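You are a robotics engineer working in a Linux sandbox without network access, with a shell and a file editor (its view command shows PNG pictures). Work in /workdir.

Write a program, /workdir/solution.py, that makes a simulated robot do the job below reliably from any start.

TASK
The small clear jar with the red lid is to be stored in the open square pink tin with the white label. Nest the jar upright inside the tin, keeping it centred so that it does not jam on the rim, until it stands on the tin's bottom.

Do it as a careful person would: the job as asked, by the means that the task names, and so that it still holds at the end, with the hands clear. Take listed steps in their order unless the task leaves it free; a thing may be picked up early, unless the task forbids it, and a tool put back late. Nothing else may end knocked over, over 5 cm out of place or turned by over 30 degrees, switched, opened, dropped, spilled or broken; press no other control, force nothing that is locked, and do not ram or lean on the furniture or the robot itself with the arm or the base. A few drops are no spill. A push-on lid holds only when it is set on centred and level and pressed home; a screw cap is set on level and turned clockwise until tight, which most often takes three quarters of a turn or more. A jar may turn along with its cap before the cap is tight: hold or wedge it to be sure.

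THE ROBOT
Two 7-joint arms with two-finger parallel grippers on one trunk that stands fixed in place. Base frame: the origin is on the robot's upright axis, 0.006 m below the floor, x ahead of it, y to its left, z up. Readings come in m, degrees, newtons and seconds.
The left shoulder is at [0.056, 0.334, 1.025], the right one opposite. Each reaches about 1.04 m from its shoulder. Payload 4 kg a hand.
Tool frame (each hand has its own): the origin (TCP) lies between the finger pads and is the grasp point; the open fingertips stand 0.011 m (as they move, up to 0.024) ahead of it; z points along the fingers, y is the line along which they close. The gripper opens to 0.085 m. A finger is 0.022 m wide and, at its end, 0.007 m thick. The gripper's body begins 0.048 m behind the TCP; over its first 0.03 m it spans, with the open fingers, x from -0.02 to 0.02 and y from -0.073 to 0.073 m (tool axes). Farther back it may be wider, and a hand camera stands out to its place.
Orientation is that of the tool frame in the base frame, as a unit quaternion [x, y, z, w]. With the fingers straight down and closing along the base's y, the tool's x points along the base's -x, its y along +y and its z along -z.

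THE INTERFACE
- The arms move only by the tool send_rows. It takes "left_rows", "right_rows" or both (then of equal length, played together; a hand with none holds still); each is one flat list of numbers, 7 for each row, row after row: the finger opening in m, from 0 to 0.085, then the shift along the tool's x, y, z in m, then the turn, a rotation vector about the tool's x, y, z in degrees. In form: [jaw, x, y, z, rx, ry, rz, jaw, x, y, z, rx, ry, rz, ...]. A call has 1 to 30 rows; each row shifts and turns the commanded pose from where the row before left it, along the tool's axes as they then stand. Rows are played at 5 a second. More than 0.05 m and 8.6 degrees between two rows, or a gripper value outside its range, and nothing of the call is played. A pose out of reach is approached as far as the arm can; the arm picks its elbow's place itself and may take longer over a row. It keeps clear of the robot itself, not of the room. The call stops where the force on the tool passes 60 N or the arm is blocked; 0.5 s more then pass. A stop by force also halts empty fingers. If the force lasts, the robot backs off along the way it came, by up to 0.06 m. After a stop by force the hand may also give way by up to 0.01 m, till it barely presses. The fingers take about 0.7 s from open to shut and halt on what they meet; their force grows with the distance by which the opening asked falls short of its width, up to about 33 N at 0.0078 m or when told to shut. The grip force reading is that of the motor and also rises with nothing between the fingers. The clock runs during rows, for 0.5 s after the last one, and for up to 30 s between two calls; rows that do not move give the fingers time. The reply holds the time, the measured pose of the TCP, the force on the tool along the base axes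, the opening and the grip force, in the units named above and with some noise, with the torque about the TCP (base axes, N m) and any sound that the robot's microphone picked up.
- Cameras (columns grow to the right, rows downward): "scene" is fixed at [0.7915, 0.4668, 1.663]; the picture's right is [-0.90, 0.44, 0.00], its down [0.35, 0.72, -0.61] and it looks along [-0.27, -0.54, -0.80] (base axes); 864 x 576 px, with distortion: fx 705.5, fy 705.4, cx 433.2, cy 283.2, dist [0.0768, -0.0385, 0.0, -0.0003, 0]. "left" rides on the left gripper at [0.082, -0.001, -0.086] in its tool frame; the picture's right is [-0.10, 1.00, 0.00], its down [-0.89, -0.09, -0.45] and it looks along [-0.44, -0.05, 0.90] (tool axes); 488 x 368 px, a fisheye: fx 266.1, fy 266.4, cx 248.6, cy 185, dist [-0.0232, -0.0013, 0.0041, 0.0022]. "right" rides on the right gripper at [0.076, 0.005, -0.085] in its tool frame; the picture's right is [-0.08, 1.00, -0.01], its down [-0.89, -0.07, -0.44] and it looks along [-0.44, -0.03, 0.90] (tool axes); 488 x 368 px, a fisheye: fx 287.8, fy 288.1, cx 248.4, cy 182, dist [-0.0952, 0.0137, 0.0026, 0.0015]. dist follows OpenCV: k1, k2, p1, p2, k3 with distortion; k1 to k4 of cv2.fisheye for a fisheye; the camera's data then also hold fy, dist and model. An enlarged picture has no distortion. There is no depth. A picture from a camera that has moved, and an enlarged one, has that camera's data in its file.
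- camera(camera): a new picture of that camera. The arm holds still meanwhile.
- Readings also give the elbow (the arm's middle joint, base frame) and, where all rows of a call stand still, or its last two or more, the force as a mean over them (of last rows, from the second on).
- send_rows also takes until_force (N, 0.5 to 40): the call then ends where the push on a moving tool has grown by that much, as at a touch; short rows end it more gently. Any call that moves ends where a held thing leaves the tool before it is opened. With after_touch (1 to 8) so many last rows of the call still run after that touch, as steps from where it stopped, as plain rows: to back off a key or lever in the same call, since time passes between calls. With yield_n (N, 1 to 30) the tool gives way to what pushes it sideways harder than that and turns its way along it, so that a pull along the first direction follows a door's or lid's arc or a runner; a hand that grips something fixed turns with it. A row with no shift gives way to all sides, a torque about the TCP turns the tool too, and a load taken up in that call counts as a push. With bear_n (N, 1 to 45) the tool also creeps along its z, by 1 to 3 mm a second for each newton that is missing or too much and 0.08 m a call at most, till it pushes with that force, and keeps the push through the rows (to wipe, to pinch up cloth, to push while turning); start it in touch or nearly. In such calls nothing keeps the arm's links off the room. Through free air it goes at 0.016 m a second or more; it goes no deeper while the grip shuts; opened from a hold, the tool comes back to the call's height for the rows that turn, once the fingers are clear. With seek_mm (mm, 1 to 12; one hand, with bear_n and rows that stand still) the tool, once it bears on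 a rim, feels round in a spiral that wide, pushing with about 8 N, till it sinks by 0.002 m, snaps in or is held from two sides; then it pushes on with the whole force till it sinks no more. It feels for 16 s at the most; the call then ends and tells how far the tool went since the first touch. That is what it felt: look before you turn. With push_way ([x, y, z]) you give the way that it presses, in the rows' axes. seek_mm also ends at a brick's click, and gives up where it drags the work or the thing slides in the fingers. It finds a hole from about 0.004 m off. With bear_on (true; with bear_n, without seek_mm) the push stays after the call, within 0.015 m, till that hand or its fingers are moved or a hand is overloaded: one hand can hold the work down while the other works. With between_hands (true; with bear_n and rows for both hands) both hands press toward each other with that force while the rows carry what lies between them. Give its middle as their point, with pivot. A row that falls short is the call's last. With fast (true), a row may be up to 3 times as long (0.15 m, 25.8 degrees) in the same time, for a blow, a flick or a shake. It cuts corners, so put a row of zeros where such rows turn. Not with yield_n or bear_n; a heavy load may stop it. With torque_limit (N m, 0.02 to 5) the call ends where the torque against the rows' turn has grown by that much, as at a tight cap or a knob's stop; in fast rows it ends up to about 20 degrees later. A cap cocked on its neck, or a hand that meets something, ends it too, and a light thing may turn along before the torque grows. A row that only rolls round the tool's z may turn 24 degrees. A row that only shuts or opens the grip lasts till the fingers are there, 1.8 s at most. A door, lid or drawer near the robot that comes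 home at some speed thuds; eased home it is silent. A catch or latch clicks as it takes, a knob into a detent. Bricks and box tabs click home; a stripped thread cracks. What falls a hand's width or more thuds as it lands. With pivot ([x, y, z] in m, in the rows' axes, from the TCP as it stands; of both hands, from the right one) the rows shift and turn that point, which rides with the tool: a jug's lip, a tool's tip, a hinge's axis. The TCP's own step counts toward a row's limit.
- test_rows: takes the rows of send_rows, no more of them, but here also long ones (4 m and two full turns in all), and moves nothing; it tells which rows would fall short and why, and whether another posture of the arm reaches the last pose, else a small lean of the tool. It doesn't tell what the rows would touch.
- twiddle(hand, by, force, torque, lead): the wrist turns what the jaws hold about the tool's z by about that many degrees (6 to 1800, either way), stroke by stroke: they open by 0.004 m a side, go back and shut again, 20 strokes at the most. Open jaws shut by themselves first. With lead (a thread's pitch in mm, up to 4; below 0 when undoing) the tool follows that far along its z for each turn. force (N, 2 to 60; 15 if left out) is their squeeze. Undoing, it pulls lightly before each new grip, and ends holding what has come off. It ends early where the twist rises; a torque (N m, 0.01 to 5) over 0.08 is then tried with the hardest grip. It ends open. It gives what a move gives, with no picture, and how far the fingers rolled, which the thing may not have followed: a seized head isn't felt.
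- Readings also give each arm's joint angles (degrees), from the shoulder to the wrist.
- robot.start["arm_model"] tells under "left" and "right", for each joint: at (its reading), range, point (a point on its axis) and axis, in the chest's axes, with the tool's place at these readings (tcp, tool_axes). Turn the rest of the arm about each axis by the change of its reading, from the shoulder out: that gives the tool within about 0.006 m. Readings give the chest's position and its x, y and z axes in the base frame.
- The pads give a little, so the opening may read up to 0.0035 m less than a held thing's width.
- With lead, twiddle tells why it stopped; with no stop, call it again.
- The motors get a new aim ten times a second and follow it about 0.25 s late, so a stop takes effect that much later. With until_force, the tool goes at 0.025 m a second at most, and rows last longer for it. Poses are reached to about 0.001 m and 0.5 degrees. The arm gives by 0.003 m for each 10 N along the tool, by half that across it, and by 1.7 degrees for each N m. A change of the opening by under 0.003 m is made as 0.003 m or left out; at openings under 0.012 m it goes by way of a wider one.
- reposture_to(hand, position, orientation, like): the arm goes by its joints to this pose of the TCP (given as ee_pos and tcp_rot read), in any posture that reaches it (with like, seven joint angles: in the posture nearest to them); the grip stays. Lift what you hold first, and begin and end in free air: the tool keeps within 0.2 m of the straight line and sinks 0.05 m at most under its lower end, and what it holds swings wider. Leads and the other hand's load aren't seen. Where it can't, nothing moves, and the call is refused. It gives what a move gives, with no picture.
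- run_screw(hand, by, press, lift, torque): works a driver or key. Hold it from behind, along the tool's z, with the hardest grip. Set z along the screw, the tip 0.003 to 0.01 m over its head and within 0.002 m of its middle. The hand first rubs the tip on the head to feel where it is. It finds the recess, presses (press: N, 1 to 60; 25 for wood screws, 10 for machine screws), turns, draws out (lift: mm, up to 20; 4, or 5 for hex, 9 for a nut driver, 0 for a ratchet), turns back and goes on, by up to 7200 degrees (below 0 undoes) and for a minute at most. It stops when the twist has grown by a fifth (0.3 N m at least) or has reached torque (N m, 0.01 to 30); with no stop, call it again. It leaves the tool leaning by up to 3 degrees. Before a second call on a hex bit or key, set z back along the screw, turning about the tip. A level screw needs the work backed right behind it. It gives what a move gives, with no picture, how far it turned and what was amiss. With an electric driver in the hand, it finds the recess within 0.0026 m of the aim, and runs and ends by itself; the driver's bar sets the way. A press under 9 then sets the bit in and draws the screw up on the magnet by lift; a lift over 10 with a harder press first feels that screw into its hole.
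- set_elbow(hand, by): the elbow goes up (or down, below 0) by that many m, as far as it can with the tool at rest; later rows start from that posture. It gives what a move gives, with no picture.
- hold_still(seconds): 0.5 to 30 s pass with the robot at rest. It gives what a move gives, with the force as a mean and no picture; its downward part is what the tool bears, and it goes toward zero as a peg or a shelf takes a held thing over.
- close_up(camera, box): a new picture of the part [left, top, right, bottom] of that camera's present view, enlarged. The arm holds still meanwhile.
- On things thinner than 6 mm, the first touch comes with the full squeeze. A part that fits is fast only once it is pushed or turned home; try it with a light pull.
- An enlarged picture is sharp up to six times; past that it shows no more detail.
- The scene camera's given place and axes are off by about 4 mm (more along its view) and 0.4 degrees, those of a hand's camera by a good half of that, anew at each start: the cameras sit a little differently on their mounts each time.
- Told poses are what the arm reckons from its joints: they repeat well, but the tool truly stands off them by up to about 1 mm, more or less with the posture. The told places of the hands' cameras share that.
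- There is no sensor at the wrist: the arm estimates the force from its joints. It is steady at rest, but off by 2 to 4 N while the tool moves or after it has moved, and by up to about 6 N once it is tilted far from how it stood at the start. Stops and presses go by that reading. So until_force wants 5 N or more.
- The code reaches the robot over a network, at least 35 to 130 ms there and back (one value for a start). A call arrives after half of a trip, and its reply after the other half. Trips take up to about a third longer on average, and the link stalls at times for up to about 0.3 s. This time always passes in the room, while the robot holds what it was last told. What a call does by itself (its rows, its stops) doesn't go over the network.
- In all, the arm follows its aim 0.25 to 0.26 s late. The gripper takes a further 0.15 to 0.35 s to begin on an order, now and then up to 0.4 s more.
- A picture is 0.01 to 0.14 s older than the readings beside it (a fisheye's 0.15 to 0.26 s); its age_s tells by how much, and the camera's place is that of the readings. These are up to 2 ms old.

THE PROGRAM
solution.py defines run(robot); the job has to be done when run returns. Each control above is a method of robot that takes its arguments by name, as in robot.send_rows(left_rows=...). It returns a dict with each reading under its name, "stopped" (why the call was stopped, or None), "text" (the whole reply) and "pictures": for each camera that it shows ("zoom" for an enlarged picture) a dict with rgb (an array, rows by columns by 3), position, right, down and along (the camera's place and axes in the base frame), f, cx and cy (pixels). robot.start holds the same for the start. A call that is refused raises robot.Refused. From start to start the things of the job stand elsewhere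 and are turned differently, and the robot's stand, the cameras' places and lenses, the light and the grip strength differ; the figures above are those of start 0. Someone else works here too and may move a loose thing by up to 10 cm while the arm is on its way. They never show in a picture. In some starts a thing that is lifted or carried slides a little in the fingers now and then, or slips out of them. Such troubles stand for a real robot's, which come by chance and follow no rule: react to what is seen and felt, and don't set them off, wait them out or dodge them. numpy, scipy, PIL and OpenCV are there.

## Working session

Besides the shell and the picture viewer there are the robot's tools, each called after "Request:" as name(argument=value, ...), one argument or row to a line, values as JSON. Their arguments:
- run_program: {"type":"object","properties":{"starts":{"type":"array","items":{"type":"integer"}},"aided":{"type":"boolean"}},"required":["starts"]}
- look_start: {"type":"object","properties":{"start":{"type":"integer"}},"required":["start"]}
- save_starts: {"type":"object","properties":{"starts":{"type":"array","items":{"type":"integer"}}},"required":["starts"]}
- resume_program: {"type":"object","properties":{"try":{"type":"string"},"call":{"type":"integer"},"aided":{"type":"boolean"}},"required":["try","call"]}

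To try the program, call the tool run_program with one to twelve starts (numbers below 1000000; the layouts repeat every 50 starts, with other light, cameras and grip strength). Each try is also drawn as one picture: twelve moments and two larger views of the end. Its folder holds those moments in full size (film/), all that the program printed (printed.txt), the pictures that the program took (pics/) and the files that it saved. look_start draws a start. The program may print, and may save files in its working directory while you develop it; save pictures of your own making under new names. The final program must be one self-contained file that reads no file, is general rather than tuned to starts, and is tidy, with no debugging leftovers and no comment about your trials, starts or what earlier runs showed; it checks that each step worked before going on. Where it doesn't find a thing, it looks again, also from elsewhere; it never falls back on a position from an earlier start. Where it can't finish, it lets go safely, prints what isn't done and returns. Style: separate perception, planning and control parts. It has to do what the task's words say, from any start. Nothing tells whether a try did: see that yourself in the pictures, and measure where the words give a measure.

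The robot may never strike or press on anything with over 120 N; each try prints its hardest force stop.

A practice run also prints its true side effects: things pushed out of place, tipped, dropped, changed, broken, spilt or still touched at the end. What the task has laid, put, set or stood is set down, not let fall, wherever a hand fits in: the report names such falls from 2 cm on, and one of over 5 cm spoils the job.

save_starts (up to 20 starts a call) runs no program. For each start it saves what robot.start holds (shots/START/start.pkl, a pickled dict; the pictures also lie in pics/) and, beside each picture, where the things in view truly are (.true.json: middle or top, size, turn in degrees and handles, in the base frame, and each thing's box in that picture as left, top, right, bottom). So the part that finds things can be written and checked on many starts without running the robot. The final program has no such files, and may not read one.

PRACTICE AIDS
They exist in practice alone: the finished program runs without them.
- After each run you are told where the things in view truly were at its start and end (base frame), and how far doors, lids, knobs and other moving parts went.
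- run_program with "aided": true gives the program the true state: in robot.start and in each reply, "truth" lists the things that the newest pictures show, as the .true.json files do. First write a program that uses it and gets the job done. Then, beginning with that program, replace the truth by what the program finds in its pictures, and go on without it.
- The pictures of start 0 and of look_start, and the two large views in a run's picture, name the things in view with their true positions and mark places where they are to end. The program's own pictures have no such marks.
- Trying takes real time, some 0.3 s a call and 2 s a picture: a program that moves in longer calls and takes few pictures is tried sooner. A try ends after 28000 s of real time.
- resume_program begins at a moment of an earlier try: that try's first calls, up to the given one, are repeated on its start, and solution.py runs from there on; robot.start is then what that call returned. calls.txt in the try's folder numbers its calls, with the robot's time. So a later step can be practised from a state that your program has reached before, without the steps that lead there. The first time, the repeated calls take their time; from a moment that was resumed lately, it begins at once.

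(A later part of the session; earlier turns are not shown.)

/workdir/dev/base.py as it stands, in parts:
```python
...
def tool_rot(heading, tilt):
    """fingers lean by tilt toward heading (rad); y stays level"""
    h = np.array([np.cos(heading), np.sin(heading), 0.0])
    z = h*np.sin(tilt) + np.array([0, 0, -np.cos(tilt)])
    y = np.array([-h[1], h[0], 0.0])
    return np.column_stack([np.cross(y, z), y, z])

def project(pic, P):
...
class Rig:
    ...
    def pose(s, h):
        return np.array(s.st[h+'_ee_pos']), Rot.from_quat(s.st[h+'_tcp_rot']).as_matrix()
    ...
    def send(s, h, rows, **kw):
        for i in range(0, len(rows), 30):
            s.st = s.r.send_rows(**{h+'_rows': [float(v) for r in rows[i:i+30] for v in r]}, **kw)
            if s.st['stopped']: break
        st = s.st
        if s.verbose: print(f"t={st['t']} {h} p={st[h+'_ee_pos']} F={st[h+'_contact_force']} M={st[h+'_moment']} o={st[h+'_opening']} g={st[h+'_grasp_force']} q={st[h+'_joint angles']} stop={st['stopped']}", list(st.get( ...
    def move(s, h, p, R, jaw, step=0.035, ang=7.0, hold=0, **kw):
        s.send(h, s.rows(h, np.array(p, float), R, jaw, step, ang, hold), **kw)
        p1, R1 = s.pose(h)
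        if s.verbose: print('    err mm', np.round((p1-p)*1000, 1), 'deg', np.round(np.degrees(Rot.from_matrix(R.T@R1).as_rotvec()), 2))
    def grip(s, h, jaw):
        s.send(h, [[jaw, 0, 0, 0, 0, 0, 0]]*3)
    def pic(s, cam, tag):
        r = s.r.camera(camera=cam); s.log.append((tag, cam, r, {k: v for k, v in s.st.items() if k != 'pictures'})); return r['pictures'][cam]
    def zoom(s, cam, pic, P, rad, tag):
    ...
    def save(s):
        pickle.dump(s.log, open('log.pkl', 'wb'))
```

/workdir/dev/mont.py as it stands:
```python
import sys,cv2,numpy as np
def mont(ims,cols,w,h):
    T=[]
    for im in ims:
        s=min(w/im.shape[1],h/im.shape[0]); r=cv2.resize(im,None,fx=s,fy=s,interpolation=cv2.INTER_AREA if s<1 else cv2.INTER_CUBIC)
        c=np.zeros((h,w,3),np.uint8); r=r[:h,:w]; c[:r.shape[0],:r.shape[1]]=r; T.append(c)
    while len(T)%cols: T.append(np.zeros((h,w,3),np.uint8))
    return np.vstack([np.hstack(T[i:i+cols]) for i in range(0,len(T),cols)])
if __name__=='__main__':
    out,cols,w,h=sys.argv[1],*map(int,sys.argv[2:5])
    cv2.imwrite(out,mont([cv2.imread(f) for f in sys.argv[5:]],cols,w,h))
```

```bash
cd /workdir; cat > dev/e4.py <<'EOF'
def run(robot):
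    g = Rig(robot)
    def truth(n='tea tin'):
        g.pic('scene', 'x'); T = {t['name']: t for t in g.log[-1][2]['truth']}; return T[n] if n else T
    sc = robot.start['pictures']['scene']
    h = 'right'
    t = truth(); tin = np.array(t['centre']); zt, rim = t['foot_top_z']
    R = tool_rot(np.radians((t['yaw']+45+45) % 90-45), 0)
    jar = np.array(truth('trim jar')['centre'])
    g.move(h, [tin[0], tin[1], zt+0.2], R, 0.085)
    g.move(h, [jar[0], jar[1], zt+0.15], R, 0.085, hold=5)
    jar = np.array(truth('trim jar')['centre'])
    g.move(h, [jar[0], jar[1], zt+0.15], R, 0.085)
    g.move(h, [jar[0], jar[1], zt+0.095+0.0115], R, 0.085, step=0.02)
    g.verbose = True
    g.grip(h, 0.0)
    g.move(h, [jar[0], jar[1], zt+0.235], R, 0.0, step=0.02, hold=3)
    g.verbose = False
    T = truth(None); t = T['tea tin']; tin = np.array(t['centre']); print(T['trim jar'])
    R = tool_rot(np.radians((t['yaw']+45+45) % 90-45), 0)
    g.move(h, [tin[0], tin[1], zt+0.235], R, 0.0, step=0.02, hold=3)
    c = np.array([tin[0], tin[1], zt+0.165])
    g.move(h, c, R, 0.0, step=0.005, until_force=7)
    print(g.st['stopped'], g.st[h+'_ee_pos'])
    for a in (0, 90):
        u = np.array([np.cos(np.radians(t['yaw']+a)), np.sin(np.radians(t['yaw']+a)), 0])
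        for sgn in (1, -1, 1, -1):
            g.move(h, c+sgn*0.006*u, R, 0.0, step=0.001, hold=2)
            T = truth(None); t = T['tea tin']; j = T['trim jar']
            print('  play', a, sgn, round(sgn*1000*(g.pose(h)[0]-t['centre'])@u, 1), round(sgn*1000*(np.array(j['centre'])-t['centre'])@u, 1), t['yaw'], t['tilt'], j['tilt'])
    c = np.array(t['centre'])
    R = tool_rot(np.radians((t['yaw']+45+45) % 90-45), 0)
    g.move(h, [c[0], c[1], rim+0.024], R, 0.0, step=0.003)
    for k in range(16):
        g.send(h, [[0, 0, 0, 0.002, 0, 0, 0]]+[[0]*7]*5)
        st = g.st
        T = truth(None); t = T['tea tin']; j = T['trim jar']
        print('tcp-rim', round(1000*(st[h+'_ee_pos'][2]-rim), 1), st[h+'_ee_pos'], st[h+'_contact_force'], st[h+'_opening'], 'tin', t['centre'], t['yaw'], 'jar', j['centre'], j['tilt'])
        if k % 3 == 0: g.zoom('scene', sc, [c[0], c[1], rim], 0.06, 'in')
        if st[h+'_contact_force'][2] > 20: break
    p = g.pic(h, 'in'); g.zoom(h, p, [c[0], c[1], rim], 0.06, 'in')
    g.zoom('scene', sc, [c[0], c[1], rim], 0.06, 'in')
    g.verbose = True
    g.grip(h, 0.063)
    g.zoom('scene', sc, [c[0], c[1], rim], 0.06, 'in')
    print(truth('trim jar'))
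    g.move(h, [c[0], c[1], zt+0.2], R, 0.063, step=0.005)
    g.save()
EOF
cat dev/base.py dev/e4.py > solution.py
```

```text
(no output)
```

Request:
run_program(
  starts=[24],
  aided=true,
)

```text
start 24: the program ran to its end; ended at 78 s after 64 calls; force stops 0; side effects: none; picture: runs/008_start24/film.png
truly, at the start (base frame, m): trim jar middle [0.485, 0.125, 0.839], turned -97.0 degrees; tea tin middle [0.498, -0.123, 0.848], turned 109.0 degrees; sponge middle [0.55, -0.001, 0.807]; flask cup middle [0.646, 0.223, 1.023], turned 4.0 degrees; teaspoon middle [0.608, -0.216, 0.798], turned -18.0 degrees; lid middle [0.734, -0.132, 0.8], turned 48.0 degrees
truly, at the end (base frame, m): trim jar middle [0.503, -0.121, 0.843], turned -96.0 degrees; tea tin middle [0.503, -0.121, 0.848], turned 111.0 degrees; sponge middle [0.55, -0.001, 0.807]; teaspoon middle [0.608, -0.216, 0.798], turned -18.0 degrees; lid middle [0.734, -0.132, 0.8], turned 48.0 degrees; flask cup middle [0.646, 0.223, 1.023], turned 4.0 degrees; vacuum flask middle [0.646, 0.223, 0.918], turned 4.0 degrees; lunch box lid middle [0.59, -0.497, 0.858], turned to -0.0 degrees (shut 0.0, open 105.0); lunch box middle [0.592, -0.496, 0.813], turned -66.0 degrees
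truly, parts that move: lunch box lid turns from 0 (shut) to 105 (open) degrees: -0 at the start, -0 to -0 on the way, -0 at the end
0.8] stop=None []
    err mm [-0.4  0.1 -0.3] deg [ 0.03  0.11 -0.23]
{'name': 'trim jar', 'centre': [0.485, 0.125, 0.965], 'size': [0.068, 0.068, 0.095], 'yaw': -96.0, 'tilt': 0, 'foot_top_z': [0.918, 1.013]}
None [0.498, -0.1231, 0.9552]
  play 0 1 0.7 0.0 111.0 0 0
  play 0 -1 -1.0 -0.9 111.0 0 0
  play 0 1 0.0 -0.3 111.0 0 0
  play 0 -1 -0.1 0.0 111.0 0 0
  play 90 1 0.7 0.0 111.0 0 0
  play 90 -1 -0.2 0.0 111.0 0 0
  play 90 1 0.4 0.0 111.0 0 0
  play 90 -1 -0.3 0.0 111.0 0 0
tcp-rim 22.4 [0.5035, -0.1209, 0.9264] [1.8, -0.3, -0.6] 0.0572 tin [0.504, -0.121, 0.848] 111.0 jar [0.504, -0.121, 0.866] 0
tcp-rim 20.4 [0.5034, -0.1209, 0.9244] [1.3, -0.2, -0.3] 0.0572 tin [0.504, -0.121, 0.848] 111.0 jar [0.504, -0.121, 0.864] 0
tcp-rim 18.5 [0.5035, -0.121, 0.9225] [1.5, 0.2, 0.1] 0.0572 tin [0.504, -0.121, 0.848] 111.0 jar [0.504, -0.121, 0.862] 0
tcp-rim 15.9 [0.5036, -0.1209, 0.9199] [1.1, 0.4, -0.8] 0.0572 tin [0.504, -0.121, 0.848] 111.0 jar [0.504, -0.121, 0.86] 0
tcp-rim 14.1 [0.5037, -0.1212, 0.9181] [0.6, 0.4, -1.0] 0.0572 tin [0.504, -0.121, 0.848] 111.0 jar [0.504, -0.121, 0.858] 0
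tcp-rim 13.6 [0.5038, -0.1212, 0.9176] [0.5, -0.4, 2.9] 0.0572 tin [0.504, -0.121, 0.848] 111.0 jar [0.504, -0.121, 0.857] 0
tcp-rim 13.6 [0.5039, -0.1212, 0.9176] [-0.8, -2.6, 7.7] 0.0572 tin [0.504, -0.121, 0.848] 112.0 jar [0.504, -0.121, 0.857] 0
tcp-rim 13.6 [0.5039, -0.1214, 0.9176] [1.1, 0.4, 7.6] 0.0572 tin [0.504, -0.121, 0.848] 112.0 jar [0.504, -0.121, 0.857] 0
tcp-rim 13.7 [0.5042, -0.1207, 0.9177] [0.1, -1.1, 11.8] 0.0572 tin [0.504, -0.121, 0.848] 112.0 jar [0.504, -0.121, 0.857] 0
tcp-rim 13.7 [0.5045, -0.121, 0.9177] [0.6, -2.1, 16.1] 0.0572 tin [0.505, -0.121, 0.848] 112.0 jar [0.505, -0.121, 0.857] 0
tcp-rim 13.7 [0.5046, -0.1209, 0.9177] [-0.4, -1.9, 19.3] 0.0572 tin [0.505, -0.121, 0.848] 112.0 jar [0.505, -0.121, 0.857] 0
tcp-rim 13.6 [0.5046, -0.1209, 0.9176] [-1.3, -2.3, 22.9] 0.0572 tin [0.505, -0.121, 0.848] 112.0 jar [0.505, -0.121, 0.857] 0
t=74.5 right p=[0.5041, -0.1207, 0.9177] F=[1.0, 0.3, -1.1] M=[0.14, 0.26, -0.17] o=0.0635 g=0.1 q=[11.1, 33.4, -22.6, 88.2, 14.3, 61.1, 118.9] stop=None []
{'name': 'trim jar', 'centre': [0.504, -0.121, 0.843], 'size': [0.068, 0.068, 0.095], 'yaw': -96.0, 'tilt': 0, 'foot_top_z': [0.795, 0.89]}
t=78.3 right p=[0.5021, -0.1219, 0.9784] F=[1.0, -0.4, -1.4] M=[0.15, 0.22, -0.27] o=0.0628 g=0.1 q=[10.0, 29.8, -24.2, 82.3, 12.4, 70.6, 120.6] stop=None []
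    err mm [ -0.9  -0.9 -12.6] deg [ 0.02  0.11 -0.23]
```

```bash
cd /workdir; cat > dev/e5.py <<'EOF'
def run(robot):
    g = Rig(robot)
    def truth(n='tea tin'):
        g.pic('scene', 'x'); T = {t['name']: t for t in g.log[-1][2]['truth']}; g.log.pop(); return T[n] if n else T
    sc = robot.start['pictures']['scene']
    h = 'right'
    t = truth(); tin = np.array(t['centre']); zt, rim = t['foot_top_z']
    R = tool_rot(np.radians((t['yaw']+45+45) % 90-45), 0)
    jar = np.array(truth('trim jar')['centre'])
    g.move(h, [tin[0], tin[1], zt+0.2], R, 0.085)
    g.move(h, [jar[0], jar[1], zt+0.15], R, 0.085, hold=5)
    jar = np.array(truth('trim jar')['centre'])
    g.move(h, [jar[0], jar[1], zt+0.15], R, 0.085)
    g.move(h, [jar[0], jar[1], zt+0.095+0.008], R, 0.085, step=0.02)
    g.grip(h, 0.0)
    print(g.st[h+'_ee_pos'], truth('trim jar'))
    g.move(h, [jar[0], jar[1], zt+0.235], R, 0.0, step=0.02, hold=3)
    T = truth(None); t = T['tea tin']; tin = np.array(t['centre']); print(g.st[h+'_ee_pos'], T['trim jar'])
    g.move(h, [tin[0], tin[1], zt+0.235], R, 0.0, step=0.02, hold=3)
    for a, off in ((0, 1.5), (180, 2.5), (90, 3.5), (270, 4.5), (0, 6), (180, 8), (45, 2.5), (135, 3.5), (225, 5), (315, 7)):
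        t = truth()
        u = np.array([np.cos(np.radians(t['yaw']+a)), np.sin(np.radians(t['yaw']+a)), 0])
        c = np.array([*t['centre'][:2], zt+0.226])+u*off/1000
        g.move(h, c, R, 0.0, step=0.005, hold=2)
        g.move(h, c, R, 0.0, step=0.005, hold=2)
        T = truth(None); d0 = np.array(T['trim jar']['centre'])-T['tea tin']['centre']
        g.move(h, c-[0, 0, 0.04], R, 0.0, step=0.002, until_force=8)
        st = g.st
        T = truth(None); j = T['trim jar']; t1 = T['tea tin']
        print(a, off, 'true off', np.round(d0[:2]*1000), 'stopped', bool(st['stopped']), 'foot-rim', round(1000*(j['foot_top_z'][0]-rim)), 'tilts', j['tilt'], t1['tilt'], 'tin moved', np.round(1000*(np.array(t1['centre'])-t['centre'])), 'hang', round(1000*(st[h+'_ee_pos'][2]-j['centre'][2]), 1), st[h+'_contact_force'])
        g.move(h, c+[0, 0, 0.005], R, 0.0, step=0.004, hold=2)
EOF
cat dev/base.py dev/e5.py > solution.py
```

```text
(no output)
```

Request:
run_program(
  starts=[24,29],
  aided=true,
)

```text
start 24: the program ran to its end; ended at 110 s after 82 calls; force stops 0; side effects: jar is still touched; picture: runs/009_start24/film.png
truly, at the start (base frame, m): trim jar middle [0.485, 0.125, 0.839], turned -97.0 degrees; tea tin middle [0.498, -0.123, 0.848], turned 109.0 degrees; sponge middle [0.55, -0.001, 0.807]; flask cup middle [0.646, 0.223, 1.023], turned 4.0 degrees; teaspoon middle [0.608, -0.216, 0.798], turned -18.0 degrees; lid middle [0.734, -0.132, 0.8], turned 48.0 degrees
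truly, at the end (base frame, m): trim jar middle [0.495, -0.12, 0.966], turned -96.0 degrees; tea tin middle [0.493, -0.127, 0.848], turned 111.0 degrees; sponge middle [0.55, -0.001, 0.807]; teaspoon middle [0.608, -0.216, 0.798], turned -18.0 degrees; lid middle [0.734, -0.132, 0.8], turned 48.0 degrees; flask cup middle [0.646, 0.223, 1.023], turned 4.0 degrees; vacuum flask middle [0.646, 0.223, 0.918], turned 4.0 degrees; lunch box lid middle [0.59, -0.497, 0.858], turned to -0.0 degrees (shut 0.0, open 105.0); lunch box middle [0.592, -0.496, 0.813], turned -66.0 degrees
truly, parts that move: lunch box lid turns from 0 (shut) to 105 (open) degrees: -0 at the start, -0 to -0 on the way, -0 at the end
[0.4852, 0.1249, 0.895] {'name': 'trim jar', 'centre': [0.485, 0.125, 0.839], 'size': [0.068, 0.068, 0.095], 'yaw': -97.0, 'tilt': 0, 'foot_top_z': [0.791, 0.886]}
[0.4846, 0.1255, 1.026] {'name': 'trim jar', 'centre': [0.485, 0.126, 0.969], 'size': [0.068, 0.068, 0.095], 'yaw': -96.0, 'tilt': 0, 'foot_top_z': [0.922, 1.017]}
0 1.5 true off [0. 2.] stopped False foot-rim -31 tilts 0 0 tin moved [0. 1. 0.] hang 57.0 [0.1, -0.8, -2.9]
180 2.5 true off [ 1. -3.] stopped False foot-rim -32 tilts 0 0 tin moved [ 1. -2.  0.] hang 56.3 [0.2, -0.7, -1.5]
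90 3.5 true off [-3. -2.] stopped False foot-rim -32 tilts 0 0 tin moved [-2. -1.  0.] hang 56.6 [0.3, 0.3, -2.9]
270 4.5 true off [4. 2.] stopped True foot-rim -1 tilts 1 0 tin moved [0. 0. 0.] hang 56.3 [1.3, -0.1, -2.0]
0 6 true off [-2.  6.] stopped True foot-rim -2 tilts 2 0 tin moved [0. 0. 0.] hang 56.5 [1.6, -0.5, -2.5]
180 8 true off [ 2. -7.] stopped True foot-rim -1 tilts 2 0 tin moved [0. 0. 0.] hang 56.3 [0.3, -0.7, -3.3]
45 2.5 true off [-4.  1.] stopped False foot-rim -31 tilts 1 0 tin moved [-3.  2.  0.] hang 56.5 [0.0, 0.3, -2.6]
135 3.5 true off [-2. -3.] stopped False foot-rim -32 tilts 1 0 tin moved [-2. -2.  0.] hang 56.3 [-0.2, 0.5, -2.2]
225 5 true off [ 5. -2.] stopped False foot-rim -31 tilts 1 0 tin moved [ 3. -1.  0.] hang 56.5 [0.9, -0.4, -4.0]
315 7 true off [2. 7.] stopped True foot-rim -1 tilts 1 0 tin moved [0. 0. 0.] hang 56.2 [0.5, -0.4, -0.7]

start 29: the program ran to its end; ended at 123 s after 82 calls; force stops 0; side effects: none; picture: runs/009_start29/film.png
truly, at the start (base frame, m): trim jar middle [0.574, 0.132, 0.849], turned 80.0 degrees; tea tin middle [0.608, -0.135, 0.858], turned 81.0 degrees; flask cup middle [0.766, -0.009, 1.034], turned 52.0 degrees; sponge middle [0.575, -0.015, 0.818]; teaspoon middle [0.567, -0.411, 0.809], turned 30.0 degrees
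truly, at the end (base frame, m): trim jar middle [0.653, 0.103, 0.849], turned 86.0 degrees; tea tin middle [0.608, -0.135, 0.858], turned 81.0 degrees; flask cup middle [0.766, -0.009, 1.034], turned 52.0 degrees; vacuum flask middle [0.766, -0.009, 0.928], turned 52.0 degrees; sponge middle [0.575, -0.015, 0.818]; lid middle [0.767, -0.343, 0.811], turned 14.0 degrees; teaspoon middle [0.567, -0.411, 0.809], turned 30.0 degrees; enamel mug middle [0.927, -0.253, 0.842], turned 137.0 degrees
[0.5969, 0.1217, 0.9415] {'name': 'trim jar', 'centre': [0.653, 0.103, 0.849], 'size': [0.068, 0.068, 0.095], 'yaw': 86.0, 'tilt': 0, 'foot_top_z': [0.802, 0.897]}
[0.5988, 0.1199, 0.9451] {'name': 'trim jar', 'centre': [0.653, 0.103, 0.849], 'size': [0.068, 0.068, 0.095], 'yaw': 86.0, 'tilt': 0, 'foot_top_z': [0.802, 0.897]}
0 1.5 true off [ 45. 238.] stopped False foot-rim -113 tilts 0 0 tin moved [0. 0. 0.] hang 139.2 [-0.7, -0.5, 0.1]
180 2.5 true off [ 45. 238.] stopped False foot-rim -113 tilts 0 0 tin moved [0. 0. 0.] hang 139.1 [0.1, -0.6, -0.4]
90 3.5 true off [ 45. 238.] stopped False foot-rim -113 tilts 0 0 tin moved [0. 0. 0.] hang 138.5 [0.0, 0.0, 0.4]
270 4.5 true off [ 45. 238.] stopped False foot-rim -113 tilts 0 0 tin moved [0. 0. 0.] hang 138.7 [0.8, -1.3, 0.6]
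0 6 true off [ 45. 238.] stopped False foot-rim -113 tilts 0 0 tin moved [0. 0. 0.] hang 139.3 [0.2, 0.0, 1.2]
180 8 true off [ 45. 238.] stopped False foot-rim -113 tilts 0 0 tin moved [0. 0. 0.] hang 138.9 [0.7, -0.6, 0.3]
45 2.5 true off [ 45. 238.] stopped False foot-rim -113 tilts 0 0 tin moved [0. 0. 0.] hang 138.3 [1.4, -0.4, 0.8]
135 3.5 true off [ 45. 238.] stopped False foot-rim -113 tilts 0 0 tin moved [0. 0. 0.] hang 138.8 [0.7, -0.5, 0.6]
225 5 true off [ 45. 238.] stopped False foot-rim -113 tilts 0 0 tin moved [0. 0. 0.] hang 138.6 [0.2, -0.8, 0.8]
315 7 true off [ 45. 238.] stopped False foot-rim -113 tilts 0 0 tin moved [0. 0. 0.] hang 139.0 [0.4, -0.9, -0.6]
```

```bash
cd /workdir; cat > dev/reach.py <<'EOF'
import json,numpy as np
SH={'left':np.array([.06,.33,1.025]),'right':np.array([.06,-.33,1.025])}
def ok(h,p,head,tilt,lim=0.72):
    z=np.array([np.cos(head)*np.sin(tilt),np.sin(head)*np.sin(tilt),-np.cos(tilt)])
    return np.linalg.norm(p-0.3095*z-SH[h])<lim
def need(h,p,heads):
    for t in range(0,91):
        if any(ok(h,p,a,np.radians(t)) for a in heads): return t
    return 99
for s in range(30):
    T={t['name']:t for t in json.load(open(f'shots/{s}/pics/000_scene.true.json'))['things']}
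    j,t=T['trim jar'],T['tea tin']; zt=t['foot_top_z'][0]
    o=[]
    for h in SH:
        allh=np.radians(np.arange(-90,91,5))
        o.append((need(h,np.array([*j['centre'][:2],zt+0.16]),allh),need(h,np.array([*t['centre'][:2],zt+0.225]),allh),need(h,np.array([*t['centre'][:2],zt+0.225]),np.radians(t['yaw']+45+90*np.arange(4)))))
    print(s,o,'single',min(max(a[0],a[2]) for a in o),'regrasp',min(a[0] for a in o),min(a[2] for a in o))
EOF
python3 dev/reach.py
```

```text
0 [(2, 34, 35), (23, 24, 33)] single 33 regrasp 2 33
1 [(29, 19, 24), (23, 0, 0)] single 23 regrasp 23 0
2 [(0, 36, 45), (10, 13, 14)] single 14 regrasp 0 14
3 [(0, 37, 46), (26, 37, 38)] single 38 regrasp 0 38
4 [(17, 36, 37), (26, 4, 6)] single 26 regrasp 17 6
5 [(0, 1, 1), (0, 0, 0)] single 0 regrasp 0 0
6 [(0, 39, 39), (41, 41, 57)] single 39 regrasp 0 39
7 [(7, 28, 36), (49, 37, 37)] single 36 regrasp 7 36
8 [(0, 22, 28), (0, 4, 5)] single 5 regrasp 0 5
9 [(0, 27, 38), (40, 6, 6)] single 38 regrasp 0 6
10 [(0, 39, 55), (3, 19, 19)] single 19 regrasp 0 19
11 [(8, 28, 30), (37, 14, 17)] single 30 regrasp 8 17
12 [(0, 37, 37), (35, 7, 9)] single 35 regrasp 0 9
13 [(21, 21, 27), (47, 12, 13)] single 27 regrasp 21 13
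14 [(11, 14, 15), (50, 4, 4)] single 15 regrasp 11 4
15 [(0, 39, 45), (0, 24, 25)] single 25 regrasp 0 25
16 [(30, 63, 65), (37, 11, 13)] single 37 regrasp 30 13
17 [(0, 35, 38), (38, 31, 34)] single 38 regrasp 0 34
18 [(24, 38, 47), (63, 25, 25)] single 47 regrasp 24 25
19 [(0, 39, 58), (21, 21, 21)] single 21 regrasp 0 21
20 [(9, 39, 39), (51, 19, 28)] single 39 regrasp 9 28
21 [(0, 2, 2), (0, 0, 0)] single 0 regrasp 0 0
22 [(33, 5, 6), (50, 14, 14)] single 33 regrasp 33 6
23 [(11, 1, 1), (20, 0, 0)] single 11 regrasp 11 0
24 [(0, 0, 0), (0, 0, 0)] single 0 regrasp 0 0
25 [(0, 0, 0), (0, 0, 0)] single 0 regrasp 0 0
26 [(22, 29, 29), (44, 0, 0)] single 29 regrasp 22 0
27 [(0, 22, 30), (27, 18, 19)] single 27 regrasp 0 19
28 [(20, 28, 30), (43, 0, 0)] single 30 regrasp 20 0
29 [(0, 13, 13), (3, 0, 0)] single 3 regrasp 0 0
```

```bash
cd /workdir; cat > dev/meas2.py <<'EOF'
import sys; sys.path.insert(0,'dev')
from base import *
from mont import mont
def side(s,h):
    d=pickle.load(open(f'shots/{s}/start.pkl','rb')); pic=d['pictures']['scene']
    p=np.array(d[h+'_ee_pos']); R=Rot.from_quat(d[h+'_tcp_rot']).as_matrix()
    res=0.0005; X,Z=np.meshgrid(np.arange(-0.1,0.14,res),np.arange(-0.26,0.04,res))
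    P=np.column_stack([X.ravel(),0*X.ravel(),Z.ravel()])@R.T+p
    uv=project(pic,P).astype(np.float32).reshape(*X.shape,2)
    im=cv2.remap(np.ascontiguousarray(pic['rgb'][...,::-1]),uv[...,0],uv[...,1],cv2.INTER_CUBIC)
    im=(255*(im/255.)**0.55).astype(np.uint8)
    for k in range(0,im.shape[1],40):
        for j in range(0,im.shape[0],40): cv2.circle(im,(k,j),3 if (k,j)==(200,520) else 1,(0,255,255),-1)
    v=(pic['position']-p)@R; print(s,h,np.round(v/np.linalg.norm(v),2))
    return im
cv2.imwrite('pics/a.png',mont([side(3,'left'),side(20,'right'),side(24,'right')],3,480,600))
EOF
python3 dev/meas2.py
```

```text
3 left [-0.03  0.72 -0.7 ]
20 right [-0.06 -0.77 -0.63]
24 right [-0.25  0.91 -0.34]
```

View /workdir/pics/a.png

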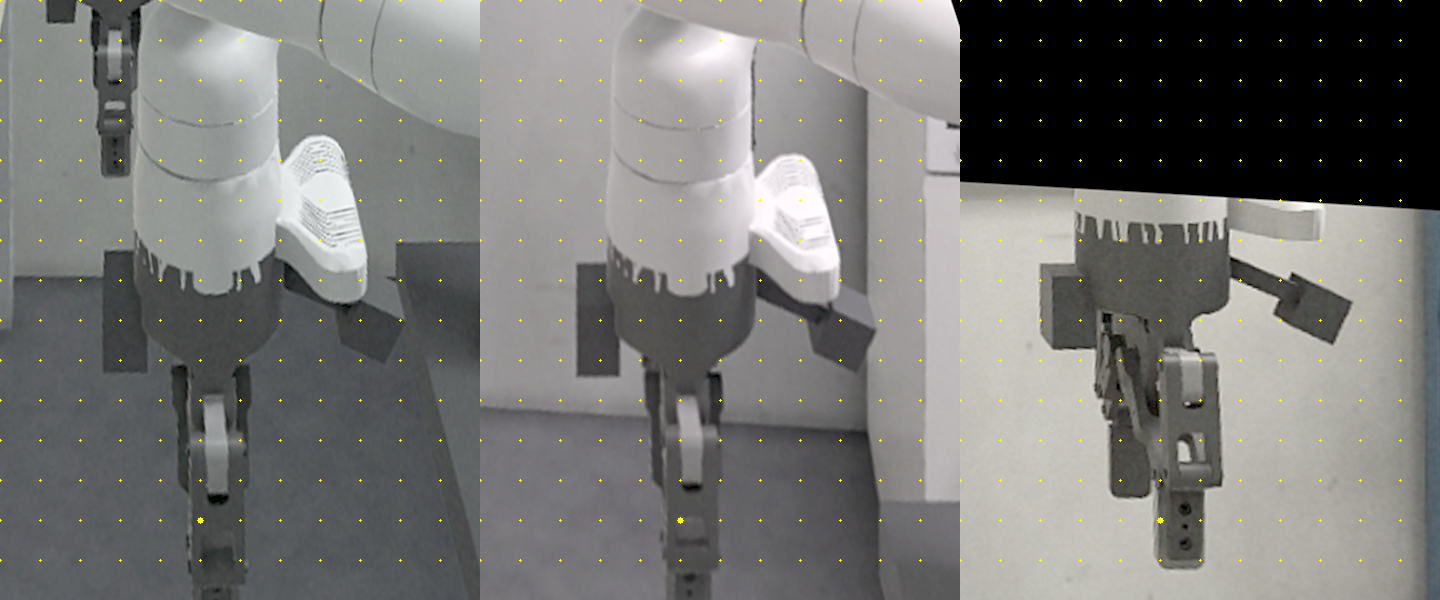

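```bash
cd /workdir; cat > dev/e6.py <<'EOF'
SH={'left':np.array([.06,.33,1.025]),'right':np.array([.06,-.33,1.025])}
FLIP=np.diag([-1.,-1,1])
def TR(head,tilt): return tool_rot(head,tilt)@FLIP
def dist(h,p,head,tilt): return np.linalg.norm(p-0.3095*TR(head,tilt)[:,2]-SH[h])
def gpoint(tilt,overlap):
    d=np.array([-np.sin(tilt),0,np.cos(tilt)])
    C=np.array([-0.007*min(1,tilt/np.radians(30)),0,0.0155])
    return C+(0.004-overlap)*d
class Rig2(Rig):
    def __init__(s,robot):
        super().__init__(robot); s.cmd={h:Rig.pose(s,h) for h in SH}
    def rows(s,h,p1,R1,*a,**k):
        s.pose=lambda h:s.cmd[h]
        r=super().rows(h,p1,R1,*a,**k); del s.pose
        s.cmd[h]=(p1,R1); return r
    def move(s,h,p,R,*a,**k):
        super().move(h,p,R,*a,**k)
        e=np.linalg.norm(s.pose(h)[0]-p)
        if s.st['stopped'] or e>0.003:
            print('  SHORT',round(e*1000,1),s.st['stopped'], s.st['text'].split('\n')[-1][:150]); s.cmd[h]=s.pose(h)
def run(robot):
    g=Rig2(robot); sc=robot.start['pictures']['scene']; UP=np.array([0,0,1.])
    K={t['name']:t for t in robot.start['truth']}
    def upd(): K.update({t['name']:t for t in g.log[-1][2]['truth']})
    def snap(h,tag,P=None,rad=0.06):
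        p=g.pic(h,tag); upd()
        if P is not None:
            try: g.zoom(h,p,P(),rad,tag)
            except robot.Refused as e: print(e)
    top=lambda n:np.array([*K[n]['centre'][:2],K[n]['foot_top_z'][1]])
    lid=lambda:top('trim jar'); rim=lambda:top('tea tin')
    def plan(hands):
        for t in np.radians(np.arange(0,90,2)):
            for h in hands:
                hj=np.arctan2(*(lid()-SH[h])[1::-1]); az=np.arctan2(*(rim()-SH[h])[1::-1])
                ht=az+(np.radians(K['tea tin']['yaw']+45)-az+np.pi/4)%(np.pi/2)-np.pi/4
                if dist(h,lid()+0.07*UP,hj,t)<0.715 and dist(h,rim()+0.115*UP,ht,t)<0.715: return h,t,hj,ht
    h,t,hj,ht=plan(SH); print(h,np.degrees([t,hj,ht]).round())
    m=robot.start['arm_model'][h]; sg=-np.sign(m['at'][6])*np.sign(-m['axis'][6][2])
    r=robot.test_rows(**{h+'_rows':[0.085,0,0,0,0,0,float(sg*180),0.085,0.9,0,0,0,0,0]}); print({k:v for k,v in r.items() if k not in('truth',)})
    g.send(h,[[0.085,0,0,0,0,0,sg*22.5]]*8); g.cmd[h]=(g.cmd[h][0],g.cmd[h][1]@FLIP)
    hv=lambda a:np.array([np.cos(a),np.sin(a),0])
    g.move(h,rim()+0.17*UP-0.12*hv(ht),TR(ht,t),0.085); snap(h,'tin_far',rim)
    g.move(h,rim()+0.07*UP-0.05*hv(ht),TR(ht,t),0.085); snap(h,'tin_near',rim)
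    g.pic('scene','s'); upd(); h,t,hj,ht=plan([h]); print(h,np.degrees([t,hj,ht]).round())
    g.move(h,lid()+0.17*UP-0.14*hv(hj),TR(hj,t),0.085); snap(h,'jar_far',lid)
    h,t,hj,ht=plan([h]); G=gpoint(t,0.010); Rj,Rt=TR(hj,t),TR(ht,t)
    g.move(h,lid()-Rj@G+0.05*UP,Rj,0.085); snap(h,'jar_near',lid,0.05)
    pj=lid()-Rj@G
    g.move(h,pj,Rj,0.085,step=0.015); snap(h,'pregrip',lid,0.055)
    g.grip(h,0.0)
    def inhand(tag):
        p,R=g.pose(h); snap(h,tag,lambda:p+R@G,0.05); j=K['trim jar']
        a=np.arctan2(-R[0,1],R[1,1])+np.pi
        print(tag,'off',np.round(1000*Rot.from_euler('z',-a).apply(np.array(j['centre'])+0.0475*UP-p-R@G),1),'tilt',j['tilt'],g.st[h+'_opening'],g.st[h+'_grasp_force'],g.st[h+'_contact_force'])
    inhand('grip')
    g.move(h,pj+0.05*UP,Rj,0,step=0.015); inhand('lift')
    pt=rim()-Rt@G
    mid=rim()-Rt@G+0.115*UP-0.11*hv(ht)
    g.move(h,pj+0.13*UP-0.08*hv(hj),Rj,0,step=0.02); inhand('back')
    g.move(h,mid,Rt,0,step=0.02); inhand('mid'); snap(h,'tin_held',rim)
    pt=rim()-Rt@G
    g.move(h,pt+0.108*UP,Rt,0,step=0.015,hold=2); inhand('over'); g.zoom('scene',sc,rim()+0.04*UP,0.09,'over')
    g.move(h,pt-0.012*UP,Rt,0,step=0.004,until_force=8); inhand('in'); g.zoom('scene',sc,rim(),0.07,'in')
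    print('fall',round(1000*(K['trim jar']['foot_top_z'][0]-K['tea tin']['foot_top_z'][0]-0.004)),K['tea tin']['tilt'])
    g.grip(h,0.064)
    g.move(h,pt+0.06*UP,Rt,0.064,step=0.01); snap(h,'end',rim)
    g.save()
EOF
cat dev/base.py dev/e6.py > solution.py
```

```text
(no output)
```

Request:
run_program(
  starts=[0,18,15,14,3,19],
  aided=true,
)

```text
start 0: the program ran to its end; ended at 35 s after 44 calls; force stops 0; side effects: jar is still touched; picture: runs/010_start0/film.png
truly, at the start (base frame, m): trim jar middle [0.713, 0.137, 0.854], turned 152.0 degrees; tea tin middle [0.798, -0.077, 0.863], turned -159.0 degrees
truly, at the end (base frame, m): trim jar middle [0.798, -0.077, 0.961], turned 144.0 degrees; tea tin middle [0.798, -0.077, 0.863], turned -159.0 degrees; sponge middle [0.728, 0.029, 0.822]; lid middle [0.89, -0.226, 0.815], turned 56.0 degrees; teaspoon middle [0.712, -0.271, 0.813], turned 52.0 degrees; flask cup middle [0.945, 0.16, 1.038], turned -33.0 degrees; vacuum flask middle [0.945, 0.16, 0.933], turned -33.0 degrees; enamel mug middle [1.082, -0.161, 0.846], turned 156.0 degrees; enamel mug middle [1.169, 0.046, 0.846], turned 54.0 degrees; enamel mug middle [1.104, 0.163, 0.846], turned -23.0 degrees; kettle lid middle [1.018, -0.455, 1.021], turned to -0.0 degrees (shut 0.0, open 82.0)
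truly, parts that move: kettle lid turns from 0 (shut) to 82 (open) degrees: -0 at the start, -0 to -0 on the way, -0 at the end
left [ 36. -16. -24.]
{'stopped': None, 'text': 'left hand would fall short: row 2 (row 2: joint 6 at its end (1 is at the shoulder); short by 0.65 m and 0.0 degrees; no clear posture reaches the last pose from here)', 'left hand would fall short': 'row 2 (row 2: joint 6 at its end (1 is at the shoulder); short by 0.65 m and 0.0 degrees; no clear posture reaches the last pose from here)', 'pictures': {}}
left [ 36. -16. -24.]
grip off [-0.2 -0.2 -0.9] tilt 0 0.0568 32.6 [-0.9, -0.8, 2.3]
lift off [-0.2  0.3 -0.8] tilt 0 0.0568 32.5 [0.4, 0.0, -3.4]
back off [ 0.3  0.1 -0.3] tilt 0 0.0568 32.6 [0.0, -0.7, -3.4]
mid off [ 0.3 -0.4 -1.3] tilt 0 0.0568 32.2 [0.2, 0.1, -3.1]
over off [-0.2 -1.  -0.7] tilt 0 0.0568 32.5 [0.0, 0.7, -4.7]
  SHORT 102.9 stopped in row 8 (left hand): the force on the tool changed by as much as was asked; the commanded pose now lies on the row's line, as far along as the tool got stopped in row 8 (left hand): the force on the tool changed by as much as was asked; the commanded pose now lies on the row's line, as far along as th
in off [ 0.2 -0.2 -1.5] tilt 1 0.0568 32.2 [0.6, 0.0, -0.2]
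fall 103 0
  SHORT 5.4 None chest axes: [[1.0, 0.0, 0.0002], [0.0, 1.0, 0.0], [-0.0002, 0.0, 1.0]]

start 18: the program ran to its end; ended at 38 s after 44 calls; force stops 0; side effects: jar is still touched; picture: runs/010_start18/film.png
truly, at the start (base frame, m): trim jar middle [0.864, 0.249, 0.85], turned -90.0 degrees; tea tin middle [0.812, -0.096, 0.859], turned -42.0 degrees
truly, at the end (base frame, m): trim jar middle [0.812, -0.096, 0.957], turned -80.0 degrees; tea tin middle [0.812, -0.096, 0.859], turned -41.0 degrees; sponge middle [0.791, 0.07, 0.818]; lid middle [0.998, -0.18, 0.811], turned -20.0 degrees; teaspoon middle [0.806, -0.297, 0.809], turned -40.0 degrees; flask cup middle [1.0, 0.187, 1.034], turned 30.0 degrees; vacuum flask middle [1.0, 0.187, 0.929], turned 30.0 degrees; enamel mug middle [1.114, 0.013, 0.842], turned 125.0 degrees
left [48. -6.  3.]
{'stopped': None, 'text': 'left hand would fall short: row 2 (row 2: joint 6 at its end (1 is at the shoulder); short by 0.648 m and 0.0 degrees; no clear posture reaches the last pose from here)', 'left hand would fall short': 'row 2 (row 2: joint 6 at its end (1 is at the shoulder); short by 0.648 m and 0.0 degrees; no clear posture reaches the last pose from here)', 'pictures': {}}
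  SHORT 207.6 None chest axes: [[1.0, -0.0001, 0.0], [0.0001, 1.0, 0.0], [0.0, 0.0, 1.0]]
  SHORT 298.1 None chest axes: [[1.0, 0.0, 0.0], [0.0, 1.0, 0.0], [0.0, 0.0, 1.0]]
left [48. -6.  3.]
grip off [-1.1  0.8 -0.2] tilt 0 0.057 29.7 [-0.9, 0.5, 1.7]
lift off [-0.8  0.5 -0.3] tilt 0 0.057 30.0 [0.2, 0.9, -1.2]
back off [-0.5  0.6 -0.4] tilt 0 0.057 29.5 [0.6, 1.9, -2.1]
mid off [-1.6 -0.1 -1.9] tilt 0 0.057 29.4 [0.6, 1.5, 1.1]
over off [-0.8  0.5 -1.6] tilt 0 0.057 29.5 [-1.1, 0.4, -0.8]
  SHORT 102.8 stopped in row 8 (left hand): the force on the tool changed by as much as was asked; the commanded pose now lies on the row's line, as far along as the tool got stopped in row 8 (left hand): the force on the tool changed by as much as was asked; the commanded pose now lies on the row's line, as far along as th
in off [-0.6 -0.1 -1.4] tilt 1 0.057 29.8 [0.0, 0.3, 1.6]
fall 103 0
  SHORT 6.0 None chest axes: [[1.0, 0.0, 0.0001], [0.0, 1.0, 0.0], [-0.0001, 0.0, 1.0]]

start 15: the program ran to its end; ended at 40 s after 44 calls; force stops 0; side effects: none; picture: runs/010_start15/film.png
truly, at the start (base frame, m): trim jar middle [0.526, 0.116, 0.84], turned 44.0 degrees; tea tin middle [0.815, -0.111, 0.849], turned -101.0 degrees; flask cup middle [0.666, 0.346, 1.025], turned 25.0 degrees; vacuum flask middle [0.666, 0.346, 0.919], turned 25.0 degrees
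truly, at the end (base frame, m): trim jar middle [0.815, -0.11, 0.844], turned 34.0 degrees; tea tin middle [0.815, -0.11, 0.849], turned -100.0 degrees; teaspoon middle [0.926, -0.121, 0.8], turned 51.0 degrees; lid middle [0.948, 0.025, 0.802], turned -9.0 degrees; sponge middle [0.719, 0.127, 0.809]; flask cup middle [0.666, 0.346, 1.025], turned 25.0 degrees; vacuum flask middle [0.666, 0.346, 0.919], turned 25.0 degrees; kettle switch middle [1.228, -0.151, 0.831], turned to 0.0 degrees (shut 0.0, open 14.0); enamel mug middle [1.051, 0.235, 0.833], turned 131.0 degrees; kettle middle [1.246, -0.053, 0.907], turned -25.0 degrees; kettle base middle [1.218, -0.04, 0.804], turned -25.0 degrees; lunch box lid middle [1.176, -0.35, 0.86], turned to -0.0 degrees (shut 0.0, open 105.0)
truly, parts that move: kettle switch turns from 0 (shut) to 14 (open) degrees: 0 at the start, 0 to 0 on the way, 0 at the end; lunch box lid turns from 0 (shut) to 105 (open) degrees: -0 at the start, -0 to -0 on the way, -0 at the end
right [26. 44. 34.]
{'stopped': None, 'text': 'right hand would fall short: row 2 (row 2: joint 6 at its end (1 is at the shoulder); short by 0.657 m and 0.0 degrees; no clear posture reaches the last pose from here)', 'right hand would fall short': 'row 2 (row 2: joint 6 at its end (1 is at the shoulder); short by 0.657 m and 0.0 degrees; no clear posture reaches the last pose from here)', 'pictures': {}}
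right [26. 44. 34.]
grip off [ 0.1  0.5 -1.3] tilt 0 0.0572 22.0 [0.9, 0.7, 3.3]
lift off [ 0.4  0.5 -1. ] tilt 0 0.0572 21.2 [1.1, 0.0, -0.9]
back off [ 0.2  0.8 -0.5] tilt 0 0.0572 21.6 [0.9, 0.6, -0.8]
mid off [ 0.5  0.7 -0.7] tilt 0 0.0572 21.5 [0.3, 0.4, -1.8]
over off [ 0.6  0.4 -0.6] tilt 0 0.0572 21.6 [0.1, 2.5, -0.7]
  SHORT 14.7 stopped in row 30 (right hand): the force on the tool changed by as much as was asked; the commanded pose now lies on the row's line, as far along as the tool got stopped in row 30 (right hand): the force on the tool changed by as much as was asked; the commanded pose now lies on the row's line, as far along as 
in off [ 0.6  0.5 -1.2] tilt 0 0.0572 21.8 [0.4, 0.6, 1.4]
fall 16 0

start 14: the program ran to its end; ended at 33 s after 44 calls; force stops 0; side effects: jar is still touched; picture: runs/010_start14/film.png
truly, at the start (base frame, m): trim jar middle [0.794, 0.258, 0.849], turned 81.0 degrees; tea tin middle [0.674, -0.061, 0.858], turned -98.0 degrees
truly, at the end (base frame, m): trim jar middle [0.672, -0.058, 0.955], turned 34.0 degrees; tea tin middle [0.674, -0.061, 0.858], turned -98.0 degrees; sponge middle [0.678, 0.044, 0.818]; teaspoon middle [0.724, -0.283, 0.809], turned 34.0 degrees; lid middle [0.93, -0.204, 0.811], turned 21.0 degrees; enamel mug middle [1.004, -0.006, 0.842], turned 82.0 degrees; flask cup middle [0.959, 0.228, 1.034], turned -10.0 degrees; vacuum flask middle [0.959, 0.228, 0.928], turned -10.0 degrees
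left [ 18.  -6. -53.]
{'stopped': None, 'text': 'left hand would fall short: row 2 (row 2: joint 6 at its end (1 is at the shoulder); short by 0.631 m and 0.0 degrees; no clear posture reaches the last pose from here)', 'left hand would fall short': 'row 2 (row 2: joint 6 at its end (1 is at the shoulder); short by 0.631 m and 0.0 degrees; no clear posture reaches the last pose from here)', 'pictures': {}}
left [ 18.  -6. -53.]
grip off [ 0.1  0.  -0.7] tilt 0 0.0571 37.7 [-2.1, 1.2, 0.1]
lift off [ 0.1  0.1 -0.1] tilt 0 0.0571 37.4 [-1.7, -1.6, -2.7]
back off [1.  0.2 0.4] tilt 0 0.0571 37.4 [0.2, 0.9, -2.8]
mid off [0.7 0.5 0. ] tilt 0 0.0571 37.8 [-1.1, 0.2, -3.1]
over off [ 0.7 -0.9  0.1] tilt 0 0.0571 37.5 [-1.4, -1.5, -4.5]
  SHORT 101.9 stopped in row 8 (left hand): the force on the tool changed by as much as was asked; the commanded pose now lies on the row's line, as far along as the tool got stopped in row 8 (left hand): the force on the tool changed by as much as was asked; the commanded pose now lies on the row's line, as far along as th
in off [ 0.4 -0.3 -0.4] tilt 0 0.0571 37.0 [-1.8, -1.0, -2.8]
fall 103 0

start 3: the program ran to its end; ended at 35 s after 44 calls; force stops 0; side effects: jar is still touched; picture: runs/010_start3/film.png
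truly, at the start (base frame, m): trim jar middle [0.692, 0.193, 0.85], turned -54.0 degrees; tea tin middle [0.852, 0.003, 0.859], turned -101.0 degrees; sponge middle [0.697, 0.021, 0.819]
truly, at the end (base frame, m): trim jar middle [0.904, -0.01, 0.958], turned -62.0 degrees; tea tin middle [0.904, -0.01, 0.859], turned -101.0 degrees; enamel mug middle [1.075, 0.009, 0.843], turned 10.0 degrees; flask cup middle [0.965, 0.213, 1.035], turned 36.0 degrees; vacuum flask middle [0.965, 0.213, 0.929], turned 36.0 degrees; sponge middle [0.697, 0.021, 0.819]; lid middle [0.936, -0.221, 0.812], turned 52.0 degrees; enamel mug middle [1.061, -0.173, 0.843], turned 105.0 degrees; enamel mug middle [1.099, 0.162, 0.843], turned 9.0 degrees; teaspoon middle [0.702, -0.329, 0.81], turned 18.0 degrees
right [40. 40. 34.]
{'stopped': None, 'text': 'right hand would fall short: row 2 (row 2: joint 6 at its end (1 is at the shoulder); short by 0.703 m and 0.0 degrees; no clear posture reaches the last pose from here)', 'right hand would fall short': 'row 2 (row 2: joint 6 at its end (1 is at the shoulder); short by 0.703 m and 0.0 degrees; no clear posture reaches the last pose from here)', 'pictures': {}}
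right [48. 40. 34.]
grip off [-0.6 -0.2 -1.9] tilt 0 0.0573 34.7 [-3.0, 2.6, -0.8]
lift off [-1.2  0.7 -2. ] tilt 0 0.0568 34.2 [0.1, 2.7, -5.2]
back off [-0.8  0.1 -2.4] tilt 0 0.0568 34.3 [0.1, 3.5, -2.8]
mid off [-1.6  0.8 -2.3] tilt 0 0.0568 34.5 [-1.2, 2.8, -4.0]
over off [-1.8 -0.4 -2.1] tilt 0 0.0568 34.3 [-0.3, 2.7, -3.7]
  SHORT 103.3 stopped in row 8 (right hand): the force on the tool changed by as much as was asked; the commanded pose now lies on the row's line, as far along as the tool got stopped in row 8 (right hand): the force on the tool changed by as much as was asked; the commanded pose now lies on the row's line, as far along as t
in off [-1.2 -0.5 -1.8] tilt 0 0.0568 34.4 [1.3, 3.9, -1.5]
fall 103 0
  SHORT 5.8 None chest axes: [[1.0, 0.0, 0.0001], [0.0, 1.0, 0.0], [-0.0001, 0.0, 1.0]]

start 19: the program ran to its end; ended at 30 s after 44 calls; force stops 0; side effects: jar is still touched; picture: runs/010_start19/film.png
truly, at the start (base frame, m): trim jar middle [0.684, 0.16, 0.841], turned -85.0 degrees; tea tin middle [0.802, -0.133, 0.85], turned 145.0 degrees
truly, at the end (base frame, m): trim jar middle [0.802, -0.131, 0.947], turned -109.0 degrees; tea tin middle [0.802, -0.133, 0.851], turned 145.0 degrees; lid middle [0.9, -0.276, 0.803], turned -36.0 degrees; sponge middle [0.733, 0.044, 0.81]; flask cup middle [0.873, 0.12, 1.026], turned -26.0 degrees; vacuum flask middle [0.873, 0.12, 0.92], turned -26.0 degrees; teaspoon middle [0.748, -0.399, 0.801], turned -31.0 degrees; enamel mug middle [1.137, -0.193, 0.834], turned 67.0 degrees; enamel mug middle [1.15, -0.062, 0.834], turned 34.0 degrees; enamel mug middle [1.096, 0.139, 0.834], turned 44.0 degrees; kettle lid middle [1.015, -0.525, 1.008], turned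 to -0.0 degrees (shut 0.0, open 82.0)
truly, parts that move: kettle lid turns from 0 (shut) to 82 (open) degrees: -0 at the start, -0 to -0 on the way, -0 at the end
right [22. 38. 10.]
{'stopped': None, 'text': 'right hand would fall short: row 2 (row 2: joint 6 at its end (1 is at the shoulder); short by 0.696 m and 0.0 degrees; no clear posture reaches the last pose from here)', 'right hand would fall short': 'row 2 (row 2: joint 6 at its end (1 is at the shoulder); short by 0.696 m and 0.0 degrees; no clear posture reaches the last pose from here)', 'pictures': {}}
right [22. 38. 10.]
grip off [ 0.3  0.4 -0.8] tilt 0 0.0571 39.1 [0.3, -2.0, 1.7]
lift off [ 0.3 -0.3 -0.4] tilt 0 0.0571 38.3 [0.5, -0.2, -3.5]
back off [1.3 0.1 0.4] tilt 0 0.0571 38.8 [0.5, -1.3, -2.6]
mid off [ 0.9 -0.3 -0.2] tilt 0 0.0571 38.4 [-0.5, -0.2, -2.5]
over off [-0.1 -0.7 -0.3] tilt 0 0.0568 37.8 [-1.2, -1.4, -2.3]
  SHORT 101.8 stopped in row 8 (right hand): the force on the tool changed by as much as was asked; the commanded pose now lies on the row's line, as far along as the tool got stopped in row 8 (right hand): the force on the tool changed by as much as was asked; the commanded pose now lies on the row's line, as far along as t
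in off [ 0.7 -0.3 -0.3] tilt 0 0.0568 37.4 [-0.9, 0.3, -1.7]
fall 103 0
  SHORT 4.3 None chest axes: [[1.0, 0.0, 0.0001], [0.0, 1.0, -0.0001], [-0.0001, 0.0001, 1.0]]
```

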